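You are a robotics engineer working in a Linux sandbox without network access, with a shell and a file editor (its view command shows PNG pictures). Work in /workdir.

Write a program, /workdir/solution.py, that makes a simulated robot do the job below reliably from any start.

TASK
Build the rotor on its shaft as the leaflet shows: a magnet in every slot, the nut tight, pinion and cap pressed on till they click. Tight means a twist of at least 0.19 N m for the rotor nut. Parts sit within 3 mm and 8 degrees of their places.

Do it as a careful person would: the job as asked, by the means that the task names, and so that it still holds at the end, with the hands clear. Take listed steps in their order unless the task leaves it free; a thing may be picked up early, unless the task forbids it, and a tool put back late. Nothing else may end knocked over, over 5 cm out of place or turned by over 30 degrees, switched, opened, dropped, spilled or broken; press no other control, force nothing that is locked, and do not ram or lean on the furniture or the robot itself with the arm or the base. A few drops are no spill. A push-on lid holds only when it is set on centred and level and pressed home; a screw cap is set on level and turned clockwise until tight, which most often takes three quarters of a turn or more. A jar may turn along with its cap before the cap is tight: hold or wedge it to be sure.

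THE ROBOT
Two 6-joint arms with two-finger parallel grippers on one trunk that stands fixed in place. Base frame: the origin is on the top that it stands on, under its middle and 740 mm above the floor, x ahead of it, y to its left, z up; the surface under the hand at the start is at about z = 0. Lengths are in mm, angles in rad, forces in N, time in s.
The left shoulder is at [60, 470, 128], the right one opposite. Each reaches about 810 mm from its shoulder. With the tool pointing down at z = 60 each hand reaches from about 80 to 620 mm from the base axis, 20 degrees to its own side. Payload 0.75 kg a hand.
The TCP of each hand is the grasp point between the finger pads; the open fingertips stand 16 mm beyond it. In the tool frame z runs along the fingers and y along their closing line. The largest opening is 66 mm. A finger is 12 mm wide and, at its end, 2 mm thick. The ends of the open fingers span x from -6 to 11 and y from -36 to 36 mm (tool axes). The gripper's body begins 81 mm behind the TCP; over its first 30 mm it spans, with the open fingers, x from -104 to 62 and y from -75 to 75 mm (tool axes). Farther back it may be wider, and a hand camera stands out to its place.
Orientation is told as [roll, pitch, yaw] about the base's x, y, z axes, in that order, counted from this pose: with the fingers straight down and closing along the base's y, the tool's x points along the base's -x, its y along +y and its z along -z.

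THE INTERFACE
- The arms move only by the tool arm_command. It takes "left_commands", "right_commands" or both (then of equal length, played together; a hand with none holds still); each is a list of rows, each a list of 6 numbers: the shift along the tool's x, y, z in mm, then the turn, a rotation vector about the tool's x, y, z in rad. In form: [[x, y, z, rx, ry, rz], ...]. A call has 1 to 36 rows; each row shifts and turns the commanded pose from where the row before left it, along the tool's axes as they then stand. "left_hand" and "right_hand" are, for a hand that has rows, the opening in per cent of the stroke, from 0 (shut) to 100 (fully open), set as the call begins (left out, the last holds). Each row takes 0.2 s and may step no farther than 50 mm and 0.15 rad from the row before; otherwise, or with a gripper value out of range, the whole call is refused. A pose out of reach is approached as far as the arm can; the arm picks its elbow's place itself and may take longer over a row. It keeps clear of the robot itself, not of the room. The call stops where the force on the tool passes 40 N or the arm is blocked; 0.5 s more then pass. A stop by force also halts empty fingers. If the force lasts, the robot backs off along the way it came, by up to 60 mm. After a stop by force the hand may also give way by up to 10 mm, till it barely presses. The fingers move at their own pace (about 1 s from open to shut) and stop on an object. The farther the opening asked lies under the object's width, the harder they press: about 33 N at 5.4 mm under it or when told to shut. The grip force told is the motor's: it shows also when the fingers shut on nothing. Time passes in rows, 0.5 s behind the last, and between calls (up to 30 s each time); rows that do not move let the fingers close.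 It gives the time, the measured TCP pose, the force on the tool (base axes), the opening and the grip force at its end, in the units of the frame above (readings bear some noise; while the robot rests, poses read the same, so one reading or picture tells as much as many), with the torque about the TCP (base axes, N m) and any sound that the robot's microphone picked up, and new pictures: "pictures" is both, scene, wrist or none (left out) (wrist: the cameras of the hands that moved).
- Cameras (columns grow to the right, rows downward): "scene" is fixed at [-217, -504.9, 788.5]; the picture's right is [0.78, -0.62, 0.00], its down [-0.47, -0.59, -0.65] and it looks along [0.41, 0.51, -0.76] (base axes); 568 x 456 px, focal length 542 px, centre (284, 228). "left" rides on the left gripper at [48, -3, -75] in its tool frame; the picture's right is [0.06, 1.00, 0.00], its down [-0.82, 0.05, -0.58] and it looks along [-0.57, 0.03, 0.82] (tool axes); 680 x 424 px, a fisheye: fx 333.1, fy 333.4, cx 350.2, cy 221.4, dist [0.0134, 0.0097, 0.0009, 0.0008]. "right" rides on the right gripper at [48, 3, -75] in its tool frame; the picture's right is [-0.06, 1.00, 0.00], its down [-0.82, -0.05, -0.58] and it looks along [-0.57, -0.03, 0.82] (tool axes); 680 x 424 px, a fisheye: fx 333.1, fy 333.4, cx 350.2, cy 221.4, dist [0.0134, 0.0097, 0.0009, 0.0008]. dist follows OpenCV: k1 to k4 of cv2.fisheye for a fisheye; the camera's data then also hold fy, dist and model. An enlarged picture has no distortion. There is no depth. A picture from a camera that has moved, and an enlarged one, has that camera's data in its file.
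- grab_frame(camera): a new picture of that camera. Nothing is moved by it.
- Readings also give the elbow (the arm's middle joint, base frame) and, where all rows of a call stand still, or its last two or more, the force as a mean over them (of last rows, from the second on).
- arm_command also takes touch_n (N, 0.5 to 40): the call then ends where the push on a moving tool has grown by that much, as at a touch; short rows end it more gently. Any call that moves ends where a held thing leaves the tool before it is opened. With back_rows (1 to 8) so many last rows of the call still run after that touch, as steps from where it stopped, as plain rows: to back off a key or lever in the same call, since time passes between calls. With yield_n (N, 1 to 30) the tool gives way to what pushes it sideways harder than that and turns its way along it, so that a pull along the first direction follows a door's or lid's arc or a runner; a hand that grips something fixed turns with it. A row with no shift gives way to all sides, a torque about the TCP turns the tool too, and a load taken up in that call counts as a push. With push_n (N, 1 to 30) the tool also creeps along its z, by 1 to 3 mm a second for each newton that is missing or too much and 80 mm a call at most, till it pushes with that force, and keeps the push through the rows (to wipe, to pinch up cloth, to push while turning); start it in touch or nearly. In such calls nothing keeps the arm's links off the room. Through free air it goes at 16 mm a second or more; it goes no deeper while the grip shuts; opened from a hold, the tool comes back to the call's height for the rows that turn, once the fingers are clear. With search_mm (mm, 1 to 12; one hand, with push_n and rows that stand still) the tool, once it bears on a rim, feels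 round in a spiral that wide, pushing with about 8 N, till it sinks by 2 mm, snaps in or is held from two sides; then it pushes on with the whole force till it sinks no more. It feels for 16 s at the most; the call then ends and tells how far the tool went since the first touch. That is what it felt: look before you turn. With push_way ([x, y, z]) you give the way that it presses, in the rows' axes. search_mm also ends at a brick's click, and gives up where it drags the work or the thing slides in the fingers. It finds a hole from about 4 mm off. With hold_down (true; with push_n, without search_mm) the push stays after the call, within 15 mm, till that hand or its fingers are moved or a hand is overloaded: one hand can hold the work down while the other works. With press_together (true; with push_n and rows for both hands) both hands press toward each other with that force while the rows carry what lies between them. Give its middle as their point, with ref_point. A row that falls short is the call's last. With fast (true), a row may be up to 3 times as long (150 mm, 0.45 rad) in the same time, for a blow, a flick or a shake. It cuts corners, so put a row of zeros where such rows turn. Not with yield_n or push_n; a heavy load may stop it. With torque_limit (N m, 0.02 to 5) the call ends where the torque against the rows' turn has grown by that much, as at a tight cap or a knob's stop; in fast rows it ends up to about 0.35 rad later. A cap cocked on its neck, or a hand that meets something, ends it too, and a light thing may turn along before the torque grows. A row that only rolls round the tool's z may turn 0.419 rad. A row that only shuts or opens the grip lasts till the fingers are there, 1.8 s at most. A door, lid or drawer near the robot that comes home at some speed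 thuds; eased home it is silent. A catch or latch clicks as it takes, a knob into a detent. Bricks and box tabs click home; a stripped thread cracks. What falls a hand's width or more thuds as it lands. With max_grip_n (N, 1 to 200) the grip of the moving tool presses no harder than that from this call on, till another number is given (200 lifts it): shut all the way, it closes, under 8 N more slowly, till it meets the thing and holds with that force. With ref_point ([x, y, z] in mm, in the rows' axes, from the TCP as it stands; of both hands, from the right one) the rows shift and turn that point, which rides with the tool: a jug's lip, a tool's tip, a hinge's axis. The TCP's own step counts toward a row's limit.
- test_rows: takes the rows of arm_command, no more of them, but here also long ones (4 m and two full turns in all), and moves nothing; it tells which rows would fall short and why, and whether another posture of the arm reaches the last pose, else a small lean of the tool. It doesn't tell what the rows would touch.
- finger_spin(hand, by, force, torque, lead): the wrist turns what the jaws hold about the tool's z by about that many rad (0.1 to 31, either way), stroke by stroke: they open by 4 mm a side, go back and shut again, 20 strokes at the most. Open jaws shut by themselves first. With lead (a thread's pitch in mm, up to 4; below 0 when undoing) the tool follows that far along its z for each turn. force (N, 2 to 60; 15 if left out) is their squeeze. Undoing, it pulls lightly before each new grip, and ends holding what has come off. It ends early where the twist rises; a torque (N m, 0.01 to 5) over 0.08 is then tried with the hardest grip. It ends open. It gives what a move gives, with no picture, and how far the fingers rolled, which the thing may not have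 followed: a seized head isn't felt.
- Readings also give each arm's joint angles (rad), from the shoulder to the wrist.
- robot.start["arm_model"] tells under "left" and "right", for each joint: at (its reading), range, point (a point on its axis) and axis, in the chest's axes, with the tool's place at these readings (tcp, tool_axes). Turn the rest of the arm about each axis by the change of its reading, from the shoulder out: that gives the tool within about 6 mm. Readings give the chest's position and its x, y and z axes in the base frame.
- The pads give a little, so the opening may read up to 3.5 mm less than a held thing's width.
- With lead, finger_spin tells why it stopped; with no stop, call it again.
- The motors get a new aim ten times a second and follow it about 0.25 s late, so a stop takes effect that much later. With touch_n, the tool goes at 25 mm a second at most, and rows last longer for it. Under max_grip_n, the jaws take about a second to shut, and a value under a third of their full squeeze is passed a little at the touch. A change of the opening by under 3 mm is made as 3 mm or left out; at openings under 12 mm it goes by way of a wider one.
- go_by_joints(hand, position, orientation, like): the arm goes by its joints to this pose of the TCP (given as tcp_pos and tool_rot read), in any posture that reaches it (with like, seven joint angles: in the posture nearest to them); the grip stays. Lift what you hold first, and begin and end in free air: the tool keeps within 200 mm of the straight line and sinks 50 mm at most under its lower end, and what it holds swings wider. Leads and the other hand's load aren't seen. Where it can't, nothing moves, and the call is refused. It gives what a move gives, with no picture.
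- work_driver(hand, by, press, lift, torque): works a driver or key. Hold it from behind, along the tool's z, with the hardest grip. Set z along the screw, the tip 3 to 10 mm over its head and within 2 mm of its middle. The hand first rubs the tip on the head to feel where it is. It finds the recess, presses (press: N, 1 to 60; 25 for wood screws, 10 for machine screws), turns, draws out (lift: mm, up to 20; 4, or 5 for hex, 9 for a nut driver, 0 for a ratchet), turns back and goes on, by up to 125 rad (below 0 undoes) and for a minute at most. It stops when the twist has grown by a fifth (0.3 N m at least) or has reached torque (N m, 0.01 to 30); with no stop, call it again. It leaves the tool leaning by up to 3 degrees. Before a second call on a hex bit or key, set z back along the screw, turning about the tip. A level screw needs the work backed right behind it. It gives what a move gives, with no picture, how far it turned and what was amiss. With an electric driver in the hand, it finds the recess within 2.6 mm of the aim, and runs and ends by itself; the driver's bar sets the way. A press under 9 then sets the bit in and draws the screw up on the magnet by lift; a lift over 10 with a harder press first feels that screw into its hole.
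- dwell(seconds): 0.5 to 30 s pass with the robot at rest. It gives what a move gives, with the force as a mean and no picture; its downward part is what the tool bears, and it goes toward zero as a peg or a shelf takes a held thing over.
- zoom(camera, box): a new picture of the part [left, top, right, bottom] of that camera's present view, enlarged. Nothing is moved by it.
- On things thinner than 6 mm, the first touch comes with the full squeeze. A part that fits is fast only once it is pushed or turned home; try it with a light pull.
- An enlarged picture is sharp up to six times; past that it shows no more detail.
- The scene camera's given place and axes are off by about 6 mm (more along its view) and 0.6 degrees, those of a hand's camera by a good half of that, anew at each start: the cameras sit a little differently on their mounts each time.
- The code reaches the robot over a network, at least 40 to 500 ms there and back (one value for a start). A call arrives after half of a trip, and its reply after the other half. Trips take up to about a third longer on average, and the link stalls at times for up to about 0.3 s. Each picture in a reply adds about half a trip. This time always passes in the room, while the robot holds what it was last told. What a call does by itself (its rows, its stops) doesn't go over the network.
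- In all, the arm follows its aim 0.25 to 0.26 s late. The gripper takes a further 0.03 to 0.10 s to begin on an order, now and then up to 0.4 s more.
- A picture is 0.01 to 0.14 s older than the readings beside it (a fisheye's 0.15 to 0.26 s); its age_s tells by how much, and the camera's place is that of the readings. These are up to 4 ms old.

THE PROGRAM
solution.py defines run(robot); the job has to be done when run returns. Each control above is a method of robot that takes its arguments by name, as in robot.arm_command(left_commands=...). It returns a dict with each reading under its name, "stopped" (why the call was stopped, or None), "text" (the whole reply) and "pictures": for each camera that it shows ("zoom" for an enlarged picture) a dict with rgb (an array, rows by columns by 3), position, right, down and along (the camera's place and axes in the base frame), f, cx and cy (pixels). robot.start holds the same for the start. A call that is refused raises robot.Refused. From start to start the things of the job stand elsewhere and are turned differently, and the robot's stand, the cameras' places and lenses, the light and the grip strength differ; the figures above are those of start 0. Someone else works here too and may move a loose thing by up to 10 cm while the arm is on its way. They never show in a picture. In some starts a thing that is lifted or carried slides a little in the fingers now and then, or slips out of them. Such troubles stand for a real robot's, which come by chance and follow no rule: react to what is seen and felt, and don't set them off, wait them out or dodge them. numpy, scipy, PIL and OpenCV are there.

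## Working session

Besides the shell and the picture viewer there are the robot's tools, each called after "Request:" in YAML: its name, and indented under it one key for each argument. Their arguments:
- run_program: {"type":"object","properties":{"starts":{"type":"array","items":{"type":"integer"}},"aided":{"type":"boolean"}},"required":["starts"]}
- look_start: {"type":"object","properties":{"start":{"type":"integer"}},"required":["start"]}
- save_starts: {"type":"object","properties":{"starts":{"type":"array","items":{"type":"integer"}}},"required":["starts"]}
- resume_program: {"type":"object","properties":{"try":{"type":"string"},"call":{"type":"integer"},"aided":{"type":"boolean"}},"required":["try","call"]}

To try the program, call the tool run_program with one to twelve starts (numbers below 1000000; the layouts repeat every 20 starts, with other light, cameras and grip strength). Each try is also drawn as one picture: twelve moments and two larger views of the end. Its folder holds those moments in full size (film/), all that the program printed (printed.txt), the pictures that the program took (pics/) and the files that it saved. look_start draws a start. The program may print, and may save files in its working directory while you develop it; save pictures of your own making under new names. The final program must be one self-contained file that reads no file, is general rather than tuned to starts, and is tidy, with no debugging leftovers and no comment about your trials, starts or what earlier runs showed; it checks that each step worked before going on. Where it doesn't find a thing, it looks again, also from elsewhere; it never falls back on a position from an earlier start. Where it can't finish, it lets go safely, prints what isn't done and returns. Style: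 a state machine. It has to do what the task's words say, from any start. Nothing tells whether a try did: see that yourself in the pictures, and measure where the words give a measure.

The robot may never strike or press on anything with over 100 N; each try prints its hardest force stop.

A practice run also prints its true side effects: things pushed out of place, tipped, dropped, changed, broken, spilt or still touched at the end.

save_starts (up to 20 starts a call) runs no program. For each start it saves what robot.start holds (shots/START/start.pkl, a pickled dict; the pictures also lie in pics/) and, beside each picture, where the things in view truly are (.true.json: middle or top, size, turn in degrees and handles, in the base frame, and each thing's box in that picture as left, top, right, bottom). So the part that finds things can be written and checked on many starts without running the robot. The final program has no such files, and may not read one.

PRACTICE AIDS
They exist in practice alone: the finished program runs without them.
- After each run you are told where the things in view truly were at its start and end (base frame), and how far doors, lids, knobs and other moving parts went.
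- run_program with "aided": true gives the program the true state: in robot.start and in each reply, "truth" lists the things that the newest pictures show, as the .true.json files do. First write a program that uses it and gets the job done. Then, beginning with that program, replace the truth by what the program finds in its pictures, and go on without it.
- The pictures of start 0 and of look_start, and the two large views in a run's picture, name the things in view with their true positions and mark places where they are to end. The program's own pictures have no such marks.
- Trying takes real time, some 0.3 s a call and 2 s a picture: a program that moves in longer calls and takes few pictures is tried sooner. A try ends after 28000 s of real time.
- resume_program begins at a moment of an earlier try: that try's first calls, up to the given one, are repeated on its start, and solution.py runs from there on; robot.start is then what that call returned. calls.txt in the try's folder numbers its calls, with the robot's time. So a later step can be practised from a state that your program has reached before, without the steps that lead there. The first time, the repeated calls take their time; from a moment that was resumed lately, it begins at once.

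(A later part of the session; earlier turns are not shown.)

```bash
cd /workdir && cat src/a_geom.py src/b_arm.py src/c_shapes.py
```

```text
import re
from collections import Counter, namedtuple
from contextlib import suppress

import cv2
import numpy as np
from scipy.spatial.transform import Rotation


class Trouble(Exception):
    """A step did not work out."""


# ---------------------------------------------------------------- frames

def rot(vector):
    return cv2.Rodrigues(np.asarray(vector, float))[0]


def rotvec(matrix):
    return Rotation.from_matrix(matrix).as_rotvec()


def frame(position=(0, 0, 0), rotation=None):
    pose = np.eye(4)
    pose[:3, 3] = position
    if rotation is not None:
        pose[:3, :3] = rotation
    return pose


def upright(x, y, z, yaw=0.0):
    return frame((x, y, z), rot([0, 0, yaw]))


def pitched(pose, angle):
    return pose @ frame(rotation=rot([0, angle, 0]))


def raised(pose, height):
    return frame((0, 0, height)) @ pose


def slid(pose, x, y, yaw):
    """A pose shifted along the base's axes and turned about its own z."""
    return frame((x, y, 0)) @ pose @ upright(0, 0, 0, yaw)


def inv(pose):
    return frame(-pose[:3, :3].T @ pose[:3, 3], pose[:3, :3].T)


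def apply(pose, points):
    return np.asarray(points, float) @ pose[:3, :3].T + pose[:3, 3]


def nudge(twist):
    """The pose that shifts by twist[:3] and turns by twist[3:]."""
    return frame(twist[:3], rot(twist[3:]))


def between(a, b):
    """Pose b in the axes of pose a, as shift and rotation vector."""
    step = inv(a) @ b
    return np.r_[step[:3, 3], rotvec(step[:3, :3])]


def wrap(angle, period=2 * np.pi):
    return (angle + period / 2) % period - period / 2


def yaw_of(pose):
    """The heading of the y axis, counted from the base's y."""
    return np.arctan2(-pose[0, 1], pose[1, 1])


def tilt_of(pose):
    return np.arccos(np.clip(pose[2, 2], -1, 1))


def norm(vector):
    return float(np.linalg.norm(vector))


# ---------------------------------------------------------------- arms

JOINTS = [0, 1, 3, 4, 5, 6]
WAIST, SHOULDER, ELBOW, FOREARM, WRIST, ROLL = range(6)
DOWN = np.diag([-1.0, 1.0, -1.0])
# A hand's pose is that of its fingertips' middle, with z up the fingers and the camera toward -x.
TIPS = frame((0, 0, 16), DOWN)
SOFTNESS = np.array([0, 3.8, 4.4, 0, 0, 0]) * 1e-6  # rad for each N mm


class Chain:
    """An arm's kinematics by its joint readings."""

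    def __init__(self, start, side):
        model = start["arm_model"][side]
        chest = frame(start["chest position"], np.transpose(start["chest axes"]))
        self.rest = np.array(model["at"])[JOINTS]
        self.limits = np.array(model["range"])[JOINTS]
        self.points = apply(chest, model["point"])[JOINTS]
        axes = np.array(model["axis"])[JOINTS] @ chest[:3, :3].T
        self.axes = axes / np.linalg.norm(axes, axis=1, keepdims=True)
        self.hand = chest @ frame(model["tcp"], rot(rotvec(np.transpose(model["tool_axes"])))) @ TIPS

    def motion(self, joints):
        """The hand's pose and its Jacobian in base axes."""
        turn, shift, axes, points = np.eye(3), np.zeros(3), [], []
        for axis, point, angle in zip(self.axes, self.points, joints - self.rest):
            axes.append(turn @ axis)
            points.append(turn @ point + shift)
            turn = turn @ rot(axis * angle)
            shift = points[-1] - turn @ point
        pose = frame(shift, turn) @ self.hand
        return pose, np.hstack([np.cross(axes, pose[:3, 3] - points), axes]).T

    def pose(self, joints):
        return self.motion(joints)[0]

    def solve(self, goal, joints):
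        """The joint angles for a pose, found from a posture near it."""
        joints = np.array(joints, float)
        for _ in range(40):
            pose, jacobian = self.motion(joints)
            error = np.r_[goal[:3, 3] - pose[:3, 3], rotvec(goal[:3, :3] @ pose[:3, :3].T)]
            step = np.linalg.lstsq(jacobian, error, rcond=1e-9)[0]
            size = np.abs(step).max()
            joints += step * 0.4 / max(size, 0.4)
            if size < 1e-4:
                return joints
        raise Trouble("a pose is out of reach")

    def posture(self, goal):
        """The elbow-up joint angles for a hand that points roughly down."""
        reach = goal[:2, 3] - self.points[0, :2]
        now = self.hand[:2, 3] - self.points[0, :2]
        swing = wrap(np.arctan2(reach[1], reach[0]) - np.arctan2(now[1], now[0]))
        roll = wrap(yaw_of(goal) - yaw_of(self.hand) - swing)
        seed = self.rest + [swing * self.axes[0, 2], 0, 0, 0, 0, roll * self.axes[5, 2]]
        joints = self.solve(goal, seed)
        joints[ROLL] = wrap(joints[ROLL])
        return joints

    def room(self, joints):
        """How far the joints are from their nearest end, and the elbow from being too straight."""
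        return min((joints - self.limits[:, 0]).min(), (self.limits[:, 1] - joints).min(), (joints[ELBOW] - 0.2) / 2)

    def line(self, start, goal, step):
        """Joint angles that lead the hand straight from one posture to another, easing in and out."""
        a, b = self.pose(start)[:3, 3], self.pose(goal)[:3, 3]
        count = int(max(norm(b - a) / step, np.abs((goal - start) * [1, 1, 1, 1, 1, 0.7]).max() / 0.1) * 1.3) + 1
        path = []
        for t in np.arange(1, count + 1) / count:
            t -= 0.4 * np.sin(2 * np.pi * t) / (2 * np.pi)
            joints = start + t * (goal - start)
            path.append(self.solve(frame(a + t * (b - a), self.pose(joints)[:3, :3]), joints))
        return path


class Drive:
    """Moves an arm to joint readings, making up for the sag and the friction of its joints."""

    def __init__(self, robot, side):
        self.robot, self.side = robot, side
        self.chain = Chain(robot.start, side)
        self.more_sag, self.more_play = np.zeros(6), np.zeros(6)
        self.weight, self.clicks = 0.0, 0
        self.order = None
        self.read(robot.start)

    def read(self, reply):
        side = self.side
        turn = Rotation.from_euler("xyz", reply[side + "_tool_rot"]).as_matrix() @ DOWN
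        seed = np.array(reply[side + "_joint angles"])[JOINTS]
        self.joints = self.chain.solve(frame(reply[side + "_tcp_pos"], turn) @ TIPS, seed)
        self.width = reply[side + "_width"]
        self.torque = reply[side + "_ft_torque"][2]
        self.text = reply["text"]
        self.clicks += len(re.findall(r"heard:.*(?:snap|click)", self.text))
        return reply

    def aim(self, joints, way=0):
        """The command under which the joints come to these readings when they move that way (0: hold)."""
        pose, jacobian = self.chain.motion(joints)
        lever = norm(pose[:2, 3] - self.chain.points[0, :2])
        sag = np.array([0, 0.05 * lever - 2, 7, 0, 0, 0]) / 1000 - self.weight * jacobian[2] * SOFTNESS
        play = np.array([2.6, 0.022 * lever + 7, 7, 2.8, 4.5, 2.8]) / 1000
        return joints - sag - self.more_sag + way * (play + self.more_play)

    def anchor(self):
        """Command the posture that the arm has: that takes any load off it and makes the command known."""
        pose = self.chain.pose(self.aim(self.joints)) @ inv(TIPS)
        position = np.round(pose[:3, 3], 1)
        angles = np.round(Rotation.from_matrix(pose[:3, :3] @ DOWN).as_euler("xyz"), 3)
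        self.order = frame(position, Rotation.from_euler("xyz", angles).as_matrix() @ DOWN)
        with suppress(self.robot.Refused):
            self.read(self.robot.go_by_joints(hand=self.side, position=position.tolist(), orientation=angles.tolist(),
                                              like=np.insert(self.joints, 2, 0).tolist()))

    def command(self, rows, opening=None, **options):
        """Run rows. Tells whether they all ran."""
        if opening is not None:
            options[self.side + "_hand"] = float(np.clip(opening / 0.66, 0, 100))
        reply = self.read(self.robot.arm_command(**{self.side + "_commands": rows}, **options))
        done = not reply["stopped"] and "as far as the arm can" not in reply["text"]
        if not done or "push_n" in options:
            self.order = None
        return done

    def send(self, orders, **options):
        """Command a list of joint angles, one for each row."""
        if self.order is None:
            self.anchor()
        rows = []
        for joints in orders:
            pose = self.chain.pose(joints) @ inv(TIPS)
            step = between(self.order, pose)
            for left in range(int(max(norm(step[:3]) / 48, norm(step[3:]) / 0.145)) + 1, 0, -1):
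                row = between(self.order, pose) / left
                rows.append([*np.round(row[:3], 1).tolist(), *np.round(row[3:], 4).tolist()])
                self.order = self.order @ nudge(rows[-1])
        return all(self.command(part.tolist(), **options) for part in np.array_split(rows, -(-len(rows) // 36)))

    def follow(self, path, free=True, **options):
        """Run through joint readings and rest at the last, with no load on the joints' friction."""
        orders, way = [], np.zeros(6)
        for before, joints in zip([self.joints, *path], path):
            was = way
            way = np.where(np.abs(joints - before) > 1e-4, np.sign(joints - before), way)
            if way[SHOULDER] != was[SHOULDER] or not orders:
                orders.append(self.aim(before, way))
            orders.append(self.aim(joints, way))
        done = self.send(orders + orders[-1:] + [self.aim(path[-1])] * 2, **options)
        if done and free:
            miss = np.clip(self.joints - path[-1], -0.01, 0.01) * [0, 1, 1, 0, 0.5, 0]
            self.more_sag += 0.2 * miss * (way != 0)
            self.more_play = np.clip(self.more_play - 0.12 * way * miss, -0.004, 0.008)
        return done

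    def settle(self, goal, tolerance, height=1.5):
        """Correct the joints, group by group, till the hand is within tolerance sideways and height up or down."""
        jacobian = self.chain.motion(goal)[1]
        sideways = jacobian - np.outer(jacobian[:, SHOULDER], jacobian[2] / jacobian[2, SHOULDER])
        sideways *= np.array([1, 1, 0, 20, 20, 20])[:, None]
        urge = np.zeros(6)
        for attempt in range(7):
            error, wanted, ease = goal - self.joints, self.joints.copy(), 1 + attempt / 6
            urge *= urge * error > 0
            for group in ([WAIST, FOREARM], [ELBOW, WRIST], [ROLL]):
                if norm(sideways[:, group] @ error[group]) > tolerance * ease:
                    wanted[group] = goal[group] + urge[group]
            if abs(jacobian[2] @ (goal - wanted)) > height * ease:
                wanted[SHOULDER] = goal[SHOULDER] + urge[SHOULDER]
            before = self.joints
            if (wanted == before).all() or not self.follow([wanted]):
                return
            stuck = (wanted != before) & (np.abs(self.joints - before) < 0.4 * np.abs(error))
            urge += stuck * np.clip(error, -0.0015, 0.0015)

    def twist(self, angle, pace=0.41, **options):
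        """Roll the wrist clockwise, by at most pace in a row. Tells whether it went all the way."""
        if self.order is None:
            self.anchor()
        count = int(np.ceil(abs(angle) / pace))
        rows = [[0, 0, 0, 0, 0, round(angle / count, 4)]] * count if count else []
        for row in rows:
            self.order = self.order @ nudge(row)
        return all(self.command(rows[i:i + 36], **options) for i in range(0, count, 36))

    def press(self, path, force):
        """Go down through joint readings with a push straight down, which rises at the start and falls at the end."""
        way = np.sign(self.dipped(path[0], 1) - path[0])
        shares = [(path[0], 0), (path[0], 0.35), (path[0], 0.7), *((joints, 1) for joints in path + path[-1:] * 3)]
        orders = [self.aim(joints, way) - share * force * SOFTNESS * self.chain.motion(joints)[1][2]
                  for joints, share in shares]
        self.send(orders + [(orders[-1] + self.aim(path[-1])) / 2] + [self.aim(path[-1])] * 2)
        self.anchor()

    def dipped(self, joints, depth):
        """The posture in which the shoulder alone has taken the hand this much lower."""
        return joints - np.eye(6)[SHOULDER] * depth / self.chain.motion(joints)[1][2, SHOULDER]


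# ---------------------------------------------------------------- the parts' edges
# An edge point is a row: its place, its direction, the side that is known to be the brighter one, and
# the side from which alone it shows (+1 left, -1 right, 0 either). Outlines have their inside on the left.

def arc(radius, z, bright=0, centre=(0, 0), count=None):
    count = count or int(np.clip(radius * 4, 20, 72))
    angle = 2 * np.pi * (np.arange(count) + 0.5) / count
    c, s, one = np.cos(angle), np.sin(angle), np.ones(count)
    return np.c_[centre[0] + radius * c, centre[1] + radius * s, z * one, -s, c, 0 * one, bright * one, 0 * one]


def stroke(a, b, bright=0, count=8):
    a, b = np.array(a, float), np.array(b, float)
    t = 0.1 + 0.8 * (np.arange(count) + 0.5) / count
    return np.c_[a + t[:, None] * (b - a), np.tile(np.r_[(b - a) / norm(b - a), bright, 0], (count, 1))]


def outline(corners, z, bright=0, counts=(8,), closed=True):
    ends = list(zip(corners, [*corners[1:], corners[0]]))[:None if closed else -1]
    return np.vstack([stroke((*a, z), (*b, z), bright, counts[i % len(counts)]) for i, (a, b) in enumerate(ends)])


def oblong(half_x, half_y, z, bright=0, counts=(8,)):
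    corners = [(half_x, -half_y), (half_x, half_y), (-half_x, half_y), (-half_x, -half_y)]
    return outline(corners, z, bright, counts)


def moved(pose, edges):
    return np.c_[apply(pose, edges[:, :3]), edges[:, 3:6] @ pose[:3, :3].T, edges[:, 6:]]


def seen_from(side, edges):
    return np.c_[edges[:, :7], np.full(len(edges), side)]


def around(edges, count, first=0.0):
    return np.vstack([moved(upright(0, 0, 0, first + 2 * np.pi * i / count), edges) for i in range(count)])


def keyed_bore(z):
    bore = arc(8.3, z, -1)
    keyway = outline([(7.93, -2.45), (11.05, -2.45), (11.05, 2.45), (7.93, 2.45)], z, -1, (6,), closed=False)
    return np.vstack([bore[bore[:, 0] < 7.7], keyway])


class Shape:
    """A part as the camera sees it. Its origin is the middle of its underside.

    face: the edges of one level face, by which it is found; others: further edges;
    posts: upright cylinders (radius, foot, top) that hide edges; period: the turn that maps it on itself;
    grain: how close its edges lie to each other.
    """

    def __init__(self, radius, height, period, face, others=(), posts=(), grain=1.2):
        self.radius, self.height, self.period, self.posts, self.grain = radius, height, period, posts, grain
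        self.face = np.vstack(face)
        self.edges = np.vstack([self.face, *others])
        self.level = float(np.median(self.face[:, 2]))

    def shown(self, edges, eye):
        """Those of the edges that show from a place."""
        points = edges[:, :3]
        ray = eye - points
        hidden = (edges[:, 3] * ray[:, 1] - edges[:, 4] * ray[:, 0]) * edges[:, 7] < 0
        for radius, foot, top in self.posts:
            enter = np.maximum((foot - points[:, 2]) / ray[:, 2], 0)
            leave = (top - 0.05 - points[:, 2]) / ray[:, 2]
            nearest = -(points[:, :2] * ray[:, :2]).sum(1) / (ray[:, :2] ** 2).sum(1)
            t = np.clip(nearest, enter, np.maximum(enter, leave))
            hidden |= (leave > enter) & (np.hypot(*(points[:, :2] + t[:, None] * ray[:, :2]).T) < radius)
        return edges[~hidden]

    def within(self, posts, edges=()):
        """The same shape among more things that hide it, and with their edges."""
        return Shape(self.radius, self.height, self.period, [self.face], [self.edges[len(self.face):], *edges],
                     [*self.posts, *posts], self.grain)


COLLAR, STACK_TOP, SHAFT_TOP = 46.0, 102.0, 114.6
SLOT_RADIUS, SLOT_ANGLES = 21.0, np.radians(30 + 60 * np.arange(6))
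GEAR_HEIGHT, JOURNAL_TOP, BLOCK_HEIGHT = 14.0, 32.0, 20.0
TRAY_FLOOR = 6.0

HEXAGON = [(13.86 * np.cos(a), 13.86 * np.sin(a)) for a in np.radians(60 * np.arange(6))]
PLATE = [seen_from(1, oblong(42, 42, 6.4, counts=(20,))), seen_from(-1, oblong(42, 42, 1.4, counts=(20,))),
         around(arc(6.35, 8.9, 1, (32, 32)), 4)]
SHAFT_END = [arc(7, SHAFT_TOP, count=40), arc(4.2, SHAFT_TOP, -1, count=32)]
KEY = np.vstack([stroke((10, y, 50), (10, y, 98), count=10) for y in (-1, 1)])
SLOTS = around(moved(frame((SLOT_RADIUS, 0, 0)), oblong(2.95, 9.45, 20, -1, (8, 3))), 6, SLOT_ANGLES[0])
TEETH = around(outline([(8.2, -1.35), (10.5, -0.7), (10.5, 0.7), (8.2, 1.35)], GEAR_HEIGHT, 0, (2,), False), 12)

FIXTURE = Shape(59, SHAFT_TOP, np.pi / 2, PLATE, [arc(26, 39.9), arc(15.5, COLLAR, 1), *SHAFT_END],
                [(25.9, 0, 39.9), (15.4, 40, COLLAR), (9, COLLAR, 102), (8.1, 102, SHAFT_TOP - 1)])
STACK = Shape(28, STACK_TOP, 0, [arc(28, STACK_TOP)])
RING = Shape(28, 8, 2 * np.pi, [arc(28, 8), keyed_bore(8)])
CORE = Shape(28, 20, 2 * np.pi, [arc(28, 20), keyed_bore(20), SLOTS])
NUT = Shape(14, 10.2, np.pi / 3, [outline(HEXAGON, 9.2), arc(8.23, 9.2, -1)], [arc(9.25, 10.2), arc(11, 10.2)])
BEARING = Shape(15, 9, 0, [arc(14.92, 8.3), arc(12.22, 8.3), arc(7.8, 8.3), arc(5.11, 8.3)],
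                [*(arc(radius, 9) for radius in (14.24, 12.89, 7.13, 5.79)), seen_from(-1, arc(14.92, 0.65))], grain=0.3)
CAP = Shape(8.5, 15, 0, [arc(8.5, 13.5), arc(7, 15)])
MAGNET = Shape(10, 20, np.pi, [oblong(1.8, 8.3, 20, 0, (16, 6)), oblong(2.5, 9, 19.3, 0, (16, 6))],
               [seen_from(-1, oblong(2.5, 9, 0.7, 0, (24, 6)))], grain=0.3)
MAGNET_TOP = Shape(10, 20, np.pi, [oblong(1.8, 8.3, 20, 0, (14, 8))], grain=0.3)
BLOCK = Shape(35, BLOCK_HEIGHT, np.pi / 2, [oblong(25, 25, BLOCK_HEIGHT, counts=(20,))],
              posts=[(11, BLOCK_HEIGHT, BLOCK_HEIGHT + GEAR_HEIGHT), (5, 0, BLOCK_HEIGHT + JOURNAL_TOP)])
PINION = Shape(10.5, JOURNAL_TOP, np.pi / 6, [TEETH], [arc(3.8, JOURNAL_TOP, count=32), arc(4.8, JOURNAL_TOP - 1)],
               [(5, GEAR_HEIGHT, JOURNAL_TOP - 1)])


def fingers(opening):
    """The outline of the fingertips, in the hand's axes."""
    y = opening / 2
    corners = [(-11.2, y + 7.85, 14), (-8.4, y + 1.55, 0), (-8.4, y, 0), (1.7, y, 0), (6.0, y + 1.1, 14)]
    one = np.vstack([stroke(a, b, -1, count) for a, b, count in zip(corners, corners[1:], (10, 4, 12, 10))])
    shape = Shape(10, 0, 0, [one, one * [1, -1, 1, 1, -1, 1, -1, 1]])
    shape.level = 0.0
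    return shape


def finger_bodies(opening):
    """For each finger the corners of a convex body that holds it, with a margin."""
    y = opening / 2
    one = np.array([(x, y + dy, z) for xs, ys, z in (((-9.4, 2.7), (-0.7, 2.5), -0.7), ((-24, 26), (4, 34), 66))
                    for x in xs for dy in ys])
    return one, one * [1, -1, 1]
```

```bash
cd /workdir && cat src/d_vision.py src/e_eye.py src/f_bench.py
```

```text
# ---------------------------------------------------------------- measuring in pictures

class Picture:
    """A picture and its lens. Points and poses are given in the camera's axes."""

    def __init__(self, data):
        self.rgb = data["rgb"]
        axes = np.column_stack([data["right"], data["down"], data["along"]])
        self.pose = frame(data["position"], rot(rotvec(axes)))
        self.focal = np.array([data["f"], data.get("fy") or data["f"]])
        self.centre = np.array([data["cx"], data["cy"]]) - 0.5
        self.dist = data["dist"] if data.get("model") == "fisheye" else None
        self.smooth = cv2.GaussianBlur(self.rgb.astype(np.float32), (0, 0), 0.9)
        self.clear = np.ones(self.rgb.shape[:2], np.uint8)

    def project(self, points):
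        points = np.asarray(points, float)
        if self.dist is None:
            return self.centre + self.focal * points[..., :2] / np.maximum(points[..., 2:], 1)
        off = np.linalg.norm(points[..., :2], axis=-1, keepdims=True) + 1e-9
        angle = np.arctan2(off, points[..., 2:])
        bent = angle * np.polyval([*self.dist[::-1], 1], angle ** 2)
        return self.centre + self.focal * bent * points[..., :2] / off

    def cover(self, points):
        """Mark what the convex body with these corners hides."""
        hull = cv2.convexHull(np.clip(self.project(points), -3e4, 3e4).astype(np.int32))
        cv2.fillConvexPoly(self.clear, hull, 0)

    def sample(self, image, pixels, border=cv2.BORDER_REPLICATE):
        pixels = pixels.astype(np.float32)
        return cv2.remap(image, pixels[..., 0], pixels[..., 1], cv2.INTER_LINEAR, borderMode=border)

    def sees(self, pixels):
        return self.sample(self.clear, pixels, cv2.BORDER_CONSTANT) > 0

    def flatten(self, plane, xs, ys):
        """The picture laid on a plane (rows along its y), and where it is in view."""
        x, y = np.meshgrid(xs, ys)
        pixels = self.project(apply(plane, np.dstack([x, y, 0 * x])))
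        shrink = (xs[1] - xs[0]) * self.focal[0] / norm(apply(plane, [xs.mean(), ys.mean(), 0]))
        image = self.smooth if self.dist is None else self.rgb.astype(np.float32)
        if shrink > 2:
            image = cv2.GaussianBlur(image, (0, 0), 0.4 * shrink)
        return self.sample(image, pixels), self.sees(pixels)


BINS = 24


def edge_maps(image, seen):
    """For each direction across an edge, how well each pixel shows an edge that brightens that way."""
    image = np.sqrt(image + 10) * 16
    gx, gy = (cv2.Sobel(image, cv2.CV_32F, dx, 1 - dx, scale=0.25) for dx in (1, 0))
    strongest = (gx ** 2 + gy ** 2).argmax(2)[..., None]
    gx, gy = (np.take_along_axis(g, strongest, 2)[..., 0] for g in (gx, gy))
    size = np.hypot(gx, gy) + 1e-6
    weight = size ** 2 / (size ** 2 + 100) * cv2.erode(seen.astype(np.uint8), np.ones((3, 3)))
    maps = []
    for angle in 2 * np.pi * np.arange(BINS) / BINS:
        along = np.maximum((gx * np.cos(angle) + gy * np.sin(angle)) / size, 0).astype(np.float32)
        maps.append(cv2.GaussianBlur(weight * along ** 8, (0, 0), 0.9))
    return maps + [maps[i] + maps[(i + BINS // 2) % BINS] for i in range(BINS)]


def match(picture, shape, guess, reach, turn, scales=(1.0,)):
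    """The poses near a guess at which the shape's face lies best on the picture's edges, and their turns.

    There is one for each scale, the best first.
    """
    step = float(np.clip(shape.radius / 60, 0.15, 0.8))
    slack = int(reach / step) + 1
    half = slack + int(np.abs(shape.face[:, :2]).max() * 1.42 * max(scales) / step) + 2
    grid = step * np.arange(-half, half + 1)
    plane = guess @ frame((0, 0, shape.level))
    maps = edge_maps(*picture.flatten(plane, grid, grid))
    eye = inv(guess)[:3, 3]
    turn = min(turn, shape.period / 2)
    best = {scale: (-1.0,) for scale in scales}
    for yaw in np.linspace(-turn, turn, 2 * int(turn * shape.radius / (2.5 * step) + 0.5) + 1):
        edges = shape.shown(moved(upright(0, 0, 0, yaw), shape.face), eye)
        sink = (eye[2] - shape.level) / (eye[2] - edges[:, 2:3])
        places = eye[:2] + (edges[:, :2] - eye[:2]) * sink
        across = np.arctan2(edges[:, 4], edges[:, 3]) + np.where(edges[:, 6] < 0, -np.pi / 2, np.pi / 2)
        layers = np.round(across / (2 * np.pi) * BINS).astype(int) % BINS + BINS * (edges[:, 6] == 0)
        for scale in scales:
            corners = np.round(places * scale / step).astype(int) + half - slack
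            score = np.zeros((2 * slack + 1,) * 2, np.float32)
            for layer, (x, y) in zip(layers.tolist(), np.clip(corners, 0, 2 * (half - slack)).tolist()):
                score += maps[layer][y:y + 2 * slack + 1, x:x + 2 * slack + 1]
            _, peak, _, place = cv2.minMaxLoc(score)
            best[scale] = max(best[scale], (peak / len(edges), yaw, scale, place))
    results = []
    for _, yaw, scale, place in sorted(best.values(), reverse=True):
        found = plane @ upright(*(step * (np.array(place) - slack)), 0, yaw)
        found[:3, 3] /= scale
        results.append((found @ frame((0, 0, -shape.level)), yaw))
    return results


def edge_offsets(picture, pixels, normals, bright, reach):
    """How far along its normal each pixel is from the likeliest edge within its reach, and which have one."""
    steps = np.arange(-np.ceil(reach.max()) - 2, np.ceil(reach.max()) + 2.1, 0.5)
    line = pixels[:, None] + steps[None, :, None] * normals[:, None]
    aside = normals[:, None, ::-1] * [1, -1]
    profile = np.sqrt(sum(picture.sample(picture.smooth, line + k * aside) for k in (-1.5, 0, 1.5)) / 3 + 10)
    slope = 16 * (profile[:, 3:] ** 2 - profile[:, :-3] ** 2) / (2 * profile.mean(1, keepdims=True))
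    size, places = np.linalg.norm(slope, axis=2), (steps[3:] + steps[:-3]) / 2
    low, mid, high = size[:, :-2], size[:, 1:-1], size[:, 2:]
    away = places[1:-1] / reach[:, None]
    peaks = (mid >= low) & (mid > high) & (mid > 4) & (np.abs(away) < 1)
    peaks &= slope[:, 1:-1].sum(2) * bright[:, None] >= 0
    score = peaks * np.sqrt(mid) * np.exp(-away ** 2)
    pick = np.arange(len(pixels)), score.argmax(1)
    fine = 0.25 * (low - high)[pick] / np.minimum((low - 2 * mid + high)[pick], -1e-6)
    return places[1:-1][pick[1]] + fine, peaks[pick]


class Fit:
    """A shape fitted to a pinhole picture's edges, from a start pose and a prior with a covariance.

    pose: the result; twist and spread: its offset from the prior and its covariance; surprise: that offset's
    square in standard deviations;
    seen: the share of the edges in view; quality: the share of those that lie on an edge of the picture.
    """

    def __init__(self, picture, shape, prior, covariance, start):
        self.twist, self.spread = between(prior, start), covariance
        self.seen = self.quality = self.surprise = 0.0
        stiffness = np.linalg.inv(covariance)
        for turn, slack in enumerate(np.minimum((1.2, 0.8, 0.6, 0.45, 0.3, 0.25, 0.25), shape.grain)):
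            self.pose = prior @ nudge(self.twist)
            edges = shape.shown(shape.face if turn < 2 else shape.edges, inv(self.pose)[:3, 3])
            offsets, found, rows, scale = self.compare(picture, edges, slack, turn >= 2)
            if found.sum() < 8:
                return
            noise = 0.1 + 0.3 * slack
            misses, step = offsets[found] / scale, np.zeros(6)
            rows = rows[found] / scale
            for width in (1.0, 0.5, 0.3):
                weights = 1 / (1 + ((misses - rows @ step) / (width * slack)) ** 2) / noise ** 2
                self.spread = np.linalg.inv((rows.T * weights) @ rows + stiffness)
                step = self.spread @ (rows.T @ (weights * misses) - stiffness @ self.twist)
            self.twist = between(prior, self.pose @ nudge(step))
        self.pose = prior @ nudge(self.twist)
        self.seen = len(found) / len(edges)
        self.surprise = self.twist @ stiffness @ self.twist
        self.quality = np.sum(np.abs(misses - rows @ step) < max(0.14, 0.6 / scale)) / len(found)

    def compare(self, picture, edges, slack, widen):
        """For the edge points in view: offsets in pixels, which were found, their Jacobian, pixels per mm."""
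        points = apply(self.pose, edges[:, :3])
        pixels = picture.project(points)
        along = picture.project(apply(self.pose, edges[:, :3] + 0.1 * edges[:, 3:6])) - pixels
        normals = along[:, ::-1] * [1, -1] / (np.linalg.norm(along, axis=1, keepdims=True) + 1e-9)
        pull = np.c_[normals, -(normals * points[:, :2]).sum(1) / points[:, 2]] * picture.focal[0] / points[:, 2:]
        pull = pull @ self.pose[:3, :3]
        rows = np.c_[pull, np.cross(edges[:, :3], pull)]
        scale = picture.focal[0] / np.median(points[:, 2])
        doubt = 3 * np.sqrt(((rows @ self.spread) * rows).sum(1)) * widen
        reach = np.maximum(slack * scale, 1.5) + np.minimum(doubt, 2 * scale)
        ends = pixels[:, None] + (reach + 2)[:, None, None] * normals[:, None] * np.array([[-1], [1]])
        use = picture.sees(ends).all(1)
        if not use.any():
            return np.zeros(0), np.zeros(0, bool), rows[use], scale
        return *edge_offsets(picture, pixels[use], normals[use], edges[use, 6], reach[use]), rows[use], scale


# ---------------------------------------------------------------- an arm that corrects itself by its camera

BENCH, FIXED, HELD = "bench", "fixture", "hand"
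JOINT_DRIFT = 0.004


class Eye(Drive):
    """Keeps a Kalman filter on the joints' offsets (6), the camera's mount (6) and the fixture's place (3)."""

    def __init__(self, robot, side):
        super().__init__(robot, side)
        self.lens = inv(self.chain.pose(self.joints)) @ Picture(robot.start["pictures"][side]).pose
        self.looked_from = self.joints
        self.forget()

    def forget(self):
        self.offsets, self.mount, self.fixture = np.zeros(6), self.lens.copy(), np.eye(4)
        self.doubt = np.diag(np.square([0.01] + [0.03] * 5 + [3] * 3 + [0.006] * 3 + [30, 30, 0.2]))

    def hand(self, joints=None):
        """Where the hand truly is, as far as that is known."""
        return self.chain.pose((self.joints if joints is None else joints) + self.offsets)

    def camera(self, picture=None):
        return self.hand(picture and picture.joints) @ self.mount

    def develop(self, data):
        picture = Picture(data)
        picture.joints = self.chain.solve(picture.pose @ inv(self.lens), self.joints)
        travel = norm(picture.joints - self.looked_from)
        self.doubt[:6, :6] += np.eye(6) * (JOINT_DRIFT ** 2 * travel + 0.0003 ** 2)
        self.looked_from = picture.joints
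        return picture

    def sight(self, picture, base, place, change=np.zeros(15)):
        """The pose in the camera's axes of a thing with this place on the bench, the fixture or the hand."""
        hand = self.chain.pose(picture.joints + self.offsets + change[:6])
        bases = {BENCH: np.eye(4), FIXED: slid(self.fixture, *change[12:]), HELD: hand}
        return inv(hand @ self.mount @ nudge(change[6:12])) @ bases[base] @ place

    def measure(self, picture, shape, base, place, own, reach=0, turn=0, scales=(1.0,), least=0.6):
        """Fit a shape near a place and learn from it. Gives its place, or None.

        own: by how much the place is in doubt, as shifts and turns in the base's axes;
        reach, turn and scales: how widely to search for it first.
        """
        starts = [(self.sight(picture, base, place), 0)]
        if reach:
            starts = match(picture, shape, starts[0][0], reach, turn, scales)
            if turn > 0.3:
                place = place @ upright(0, 0, 0, starts[0][1])
        prior = self.sight(picture, base, place)
        slopes = np.transpose([between(prior, self.sight(picture, base, place, 1e-4 * e)) for e in np.eye(15)]) / 1e-4
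        own = np.kron(np.eye(2), place[:3, :3].T) * own
        covariance = slopes @ self.doubt @ slopes.T + own @ own.T
        fits = [Fit(picture, shape, prior, covariance, start) for start, _ in starts]
        fit = max(fits, key=lambda fit: fit.quality - 0.005 * fit.surprise)
        if fit.quality < least or fit.seen < 0.15 or fit.surprise > 60:
            return None
        gain = self.doubt @ slopes.T @ np.linalg.inv(covariance)
        change = gain @ fit.twist
        self.doubt -= gain @ (covariance - fit.spread) @ gain.T
        self.offsets += change[:6]
        self.mount = self.mount @ nudge(change[6:12])
        self.fixture = slid(self.fixture, *change[12:])
        return inv(self.sight(picture, base, np.eye(4))) @ fit.pose


# ---------------------------------------------------------------- finding things on the bench

XS, YS = np.arange(-60.0, 460), np.arange(-430.0, 430)
MAP_LEVEL = 12.0
BENCH_COLOUR = np.array([100.0, 165.0, 125.0])

# What each kind shows from above: a colour, and the radii between which it lies.
LOOKS = {
    "fixture": [("blue", 30, 40)],
    "ring": [("warm", 12, 24), ("cool", 0, 5), ("cool", 33, 40), ("green", 33, 40)],
    "core": [("grey", 11, 25), ("dim", 0, 25), ("green", 35, 41)],
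    "nut": [("grey", 9, 12), ("dull", 0, 5), ("green", 18, 24)],
    "bearing": [("reddish", 8.5, 11.5), ("green", 20, 26)],
    "cap": [("warm", 0, 6), ("green", 15, 20)],
    "block": [("warm", 17, 23), ("dim", 0, 8), ("cool", 36, 41), ("green", 38, 44)],
}


class BenchMap:
    """The bench from above, pieced together from a hand's pictures; a millimetre to a pixel."""

    def __init__(self, arm, pictures):
        x, y = np.meshgrid(XS, YS)
        image, best = np.zeros((*x.shape, 3), np.float32), np.zeros(x.shape)
        for picture in pictures:
            camera = arm.camera(picture)
            flat, seen = picture.flatten(inv(camera) @ frame((0, 0, MAP_LEVEL)), XS, YS)
            steep = seen * np.cos(np.arctan2(np.hypot(x - camera[0, 3], y - camera[1, 3]), camera[2, 3]))
            bench = (steep > 0.75) & (flat[..., 1] > 1.15 * flat[..., 0]) & (flat[..., 1] > flat[..., 2])
            if bench.any():
                take = steep > np.maximum(best, 0.55)
                image[take], best[take] = flat[take] * BENCH_COLOUR / np.median(flat[bench], axis=0), steep[take]
        self.image, self.seen = image, best > 0
        r, g, b = image.transpose(2, 0, 1) + 1
        green = (g > 1.3 * r) & (g > 1.1 * b)
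        red = r > 1.6 * g
        warm = (r > 0.85 * g) & (b < 0.8 * r) & ~red
        blue = (b > 1.1 * g) & (b > 1.5 * r)
        self.colours = {"green": green, "red": red, "reddish": (r > 1.2 * g) & (b > 0.65 * g), "warm": warm,
                        "cool": ~warm, "blue": blue, "grey": ~(green | red | warm | blue),
                        "dim": r < 170, "dull": r < 110, "pale": ~green & (b > 90) & (g > 110)}

    def share(self, colour, inner, outer):
        """For each place, the share of a ring about it that has this colour; what is not seen counts a little."""
        radius = np.hypot(*np.mgrid[-int(outer):int(outer) + 1, -int(outer):int(outer) + 1])
        ring = ((radius >= inner) & (radius <= outer)).astype(np.float32)
        values = np.where(self.seen, self.colours[colour], 0.25).astype(np.float32)
        return cv2.filter2D(values, -1, ring / ring.sum())

    def find(self, kind, skip, least=0.3):
        """The places that look like this kind of thing, with their scores, but for circles to skip."""
        score = np.prod([self.share(*zone) for zone in LOOKS[kind]], axis=0)
        score = cv2.GaussianBlur(score, (0, 0), 1.5) * self.seen
        x, y = np.meshgrid(XS, YS)
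        for spot, radius in skip:
            score[np.hypot(x - spot[0], y - spot[1]) < radius] = 0
        found = []
        while len(found) < 4 and score.max() > least:
            at = np.unravel_index(score.argmax(), score.shape)
            found.append((np.array([x[at], y[at]]), score[at]))
            score[np.hypot(x - x[at], y - y[at]) < 40] = 0
        return found

    def largest(self, colour, gaps):
        """The places of the largest patch of a colour, with gaps up to this size closed."""
        mask = cv2.morphologyEx((self.colours[colour] & self.seen).astype(np.uint8), cv2.MORPH_OPEN, np.ones((5, 5)))
        mask = cv2.morphologyEx(mask, cv2.MORPH_CLOSE, np.ones((gaps, gaps)))
        count, labels, stats, _ = cv2.connectedComponentsWithStats(mask)
        j, i = np.nonzero(labels == 1 + stats[1:, cv2.CC_STAT_AREA].argmax()) if count > 1 else ([], [])
        return np.c_[XS[i], YS[j]]

    def tray(self):
        """The pose of the red tray, x along its rows, or None."""
        places = self.largest("red", 15)
        if len(places) < 8000:
            return None
        (x, y), size, angle = cv2.minAreaRect(places.astype(np.float32))
        return upright(x, y, 0, np.radians(angle + 90 * (size[1] > size[0])))
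```

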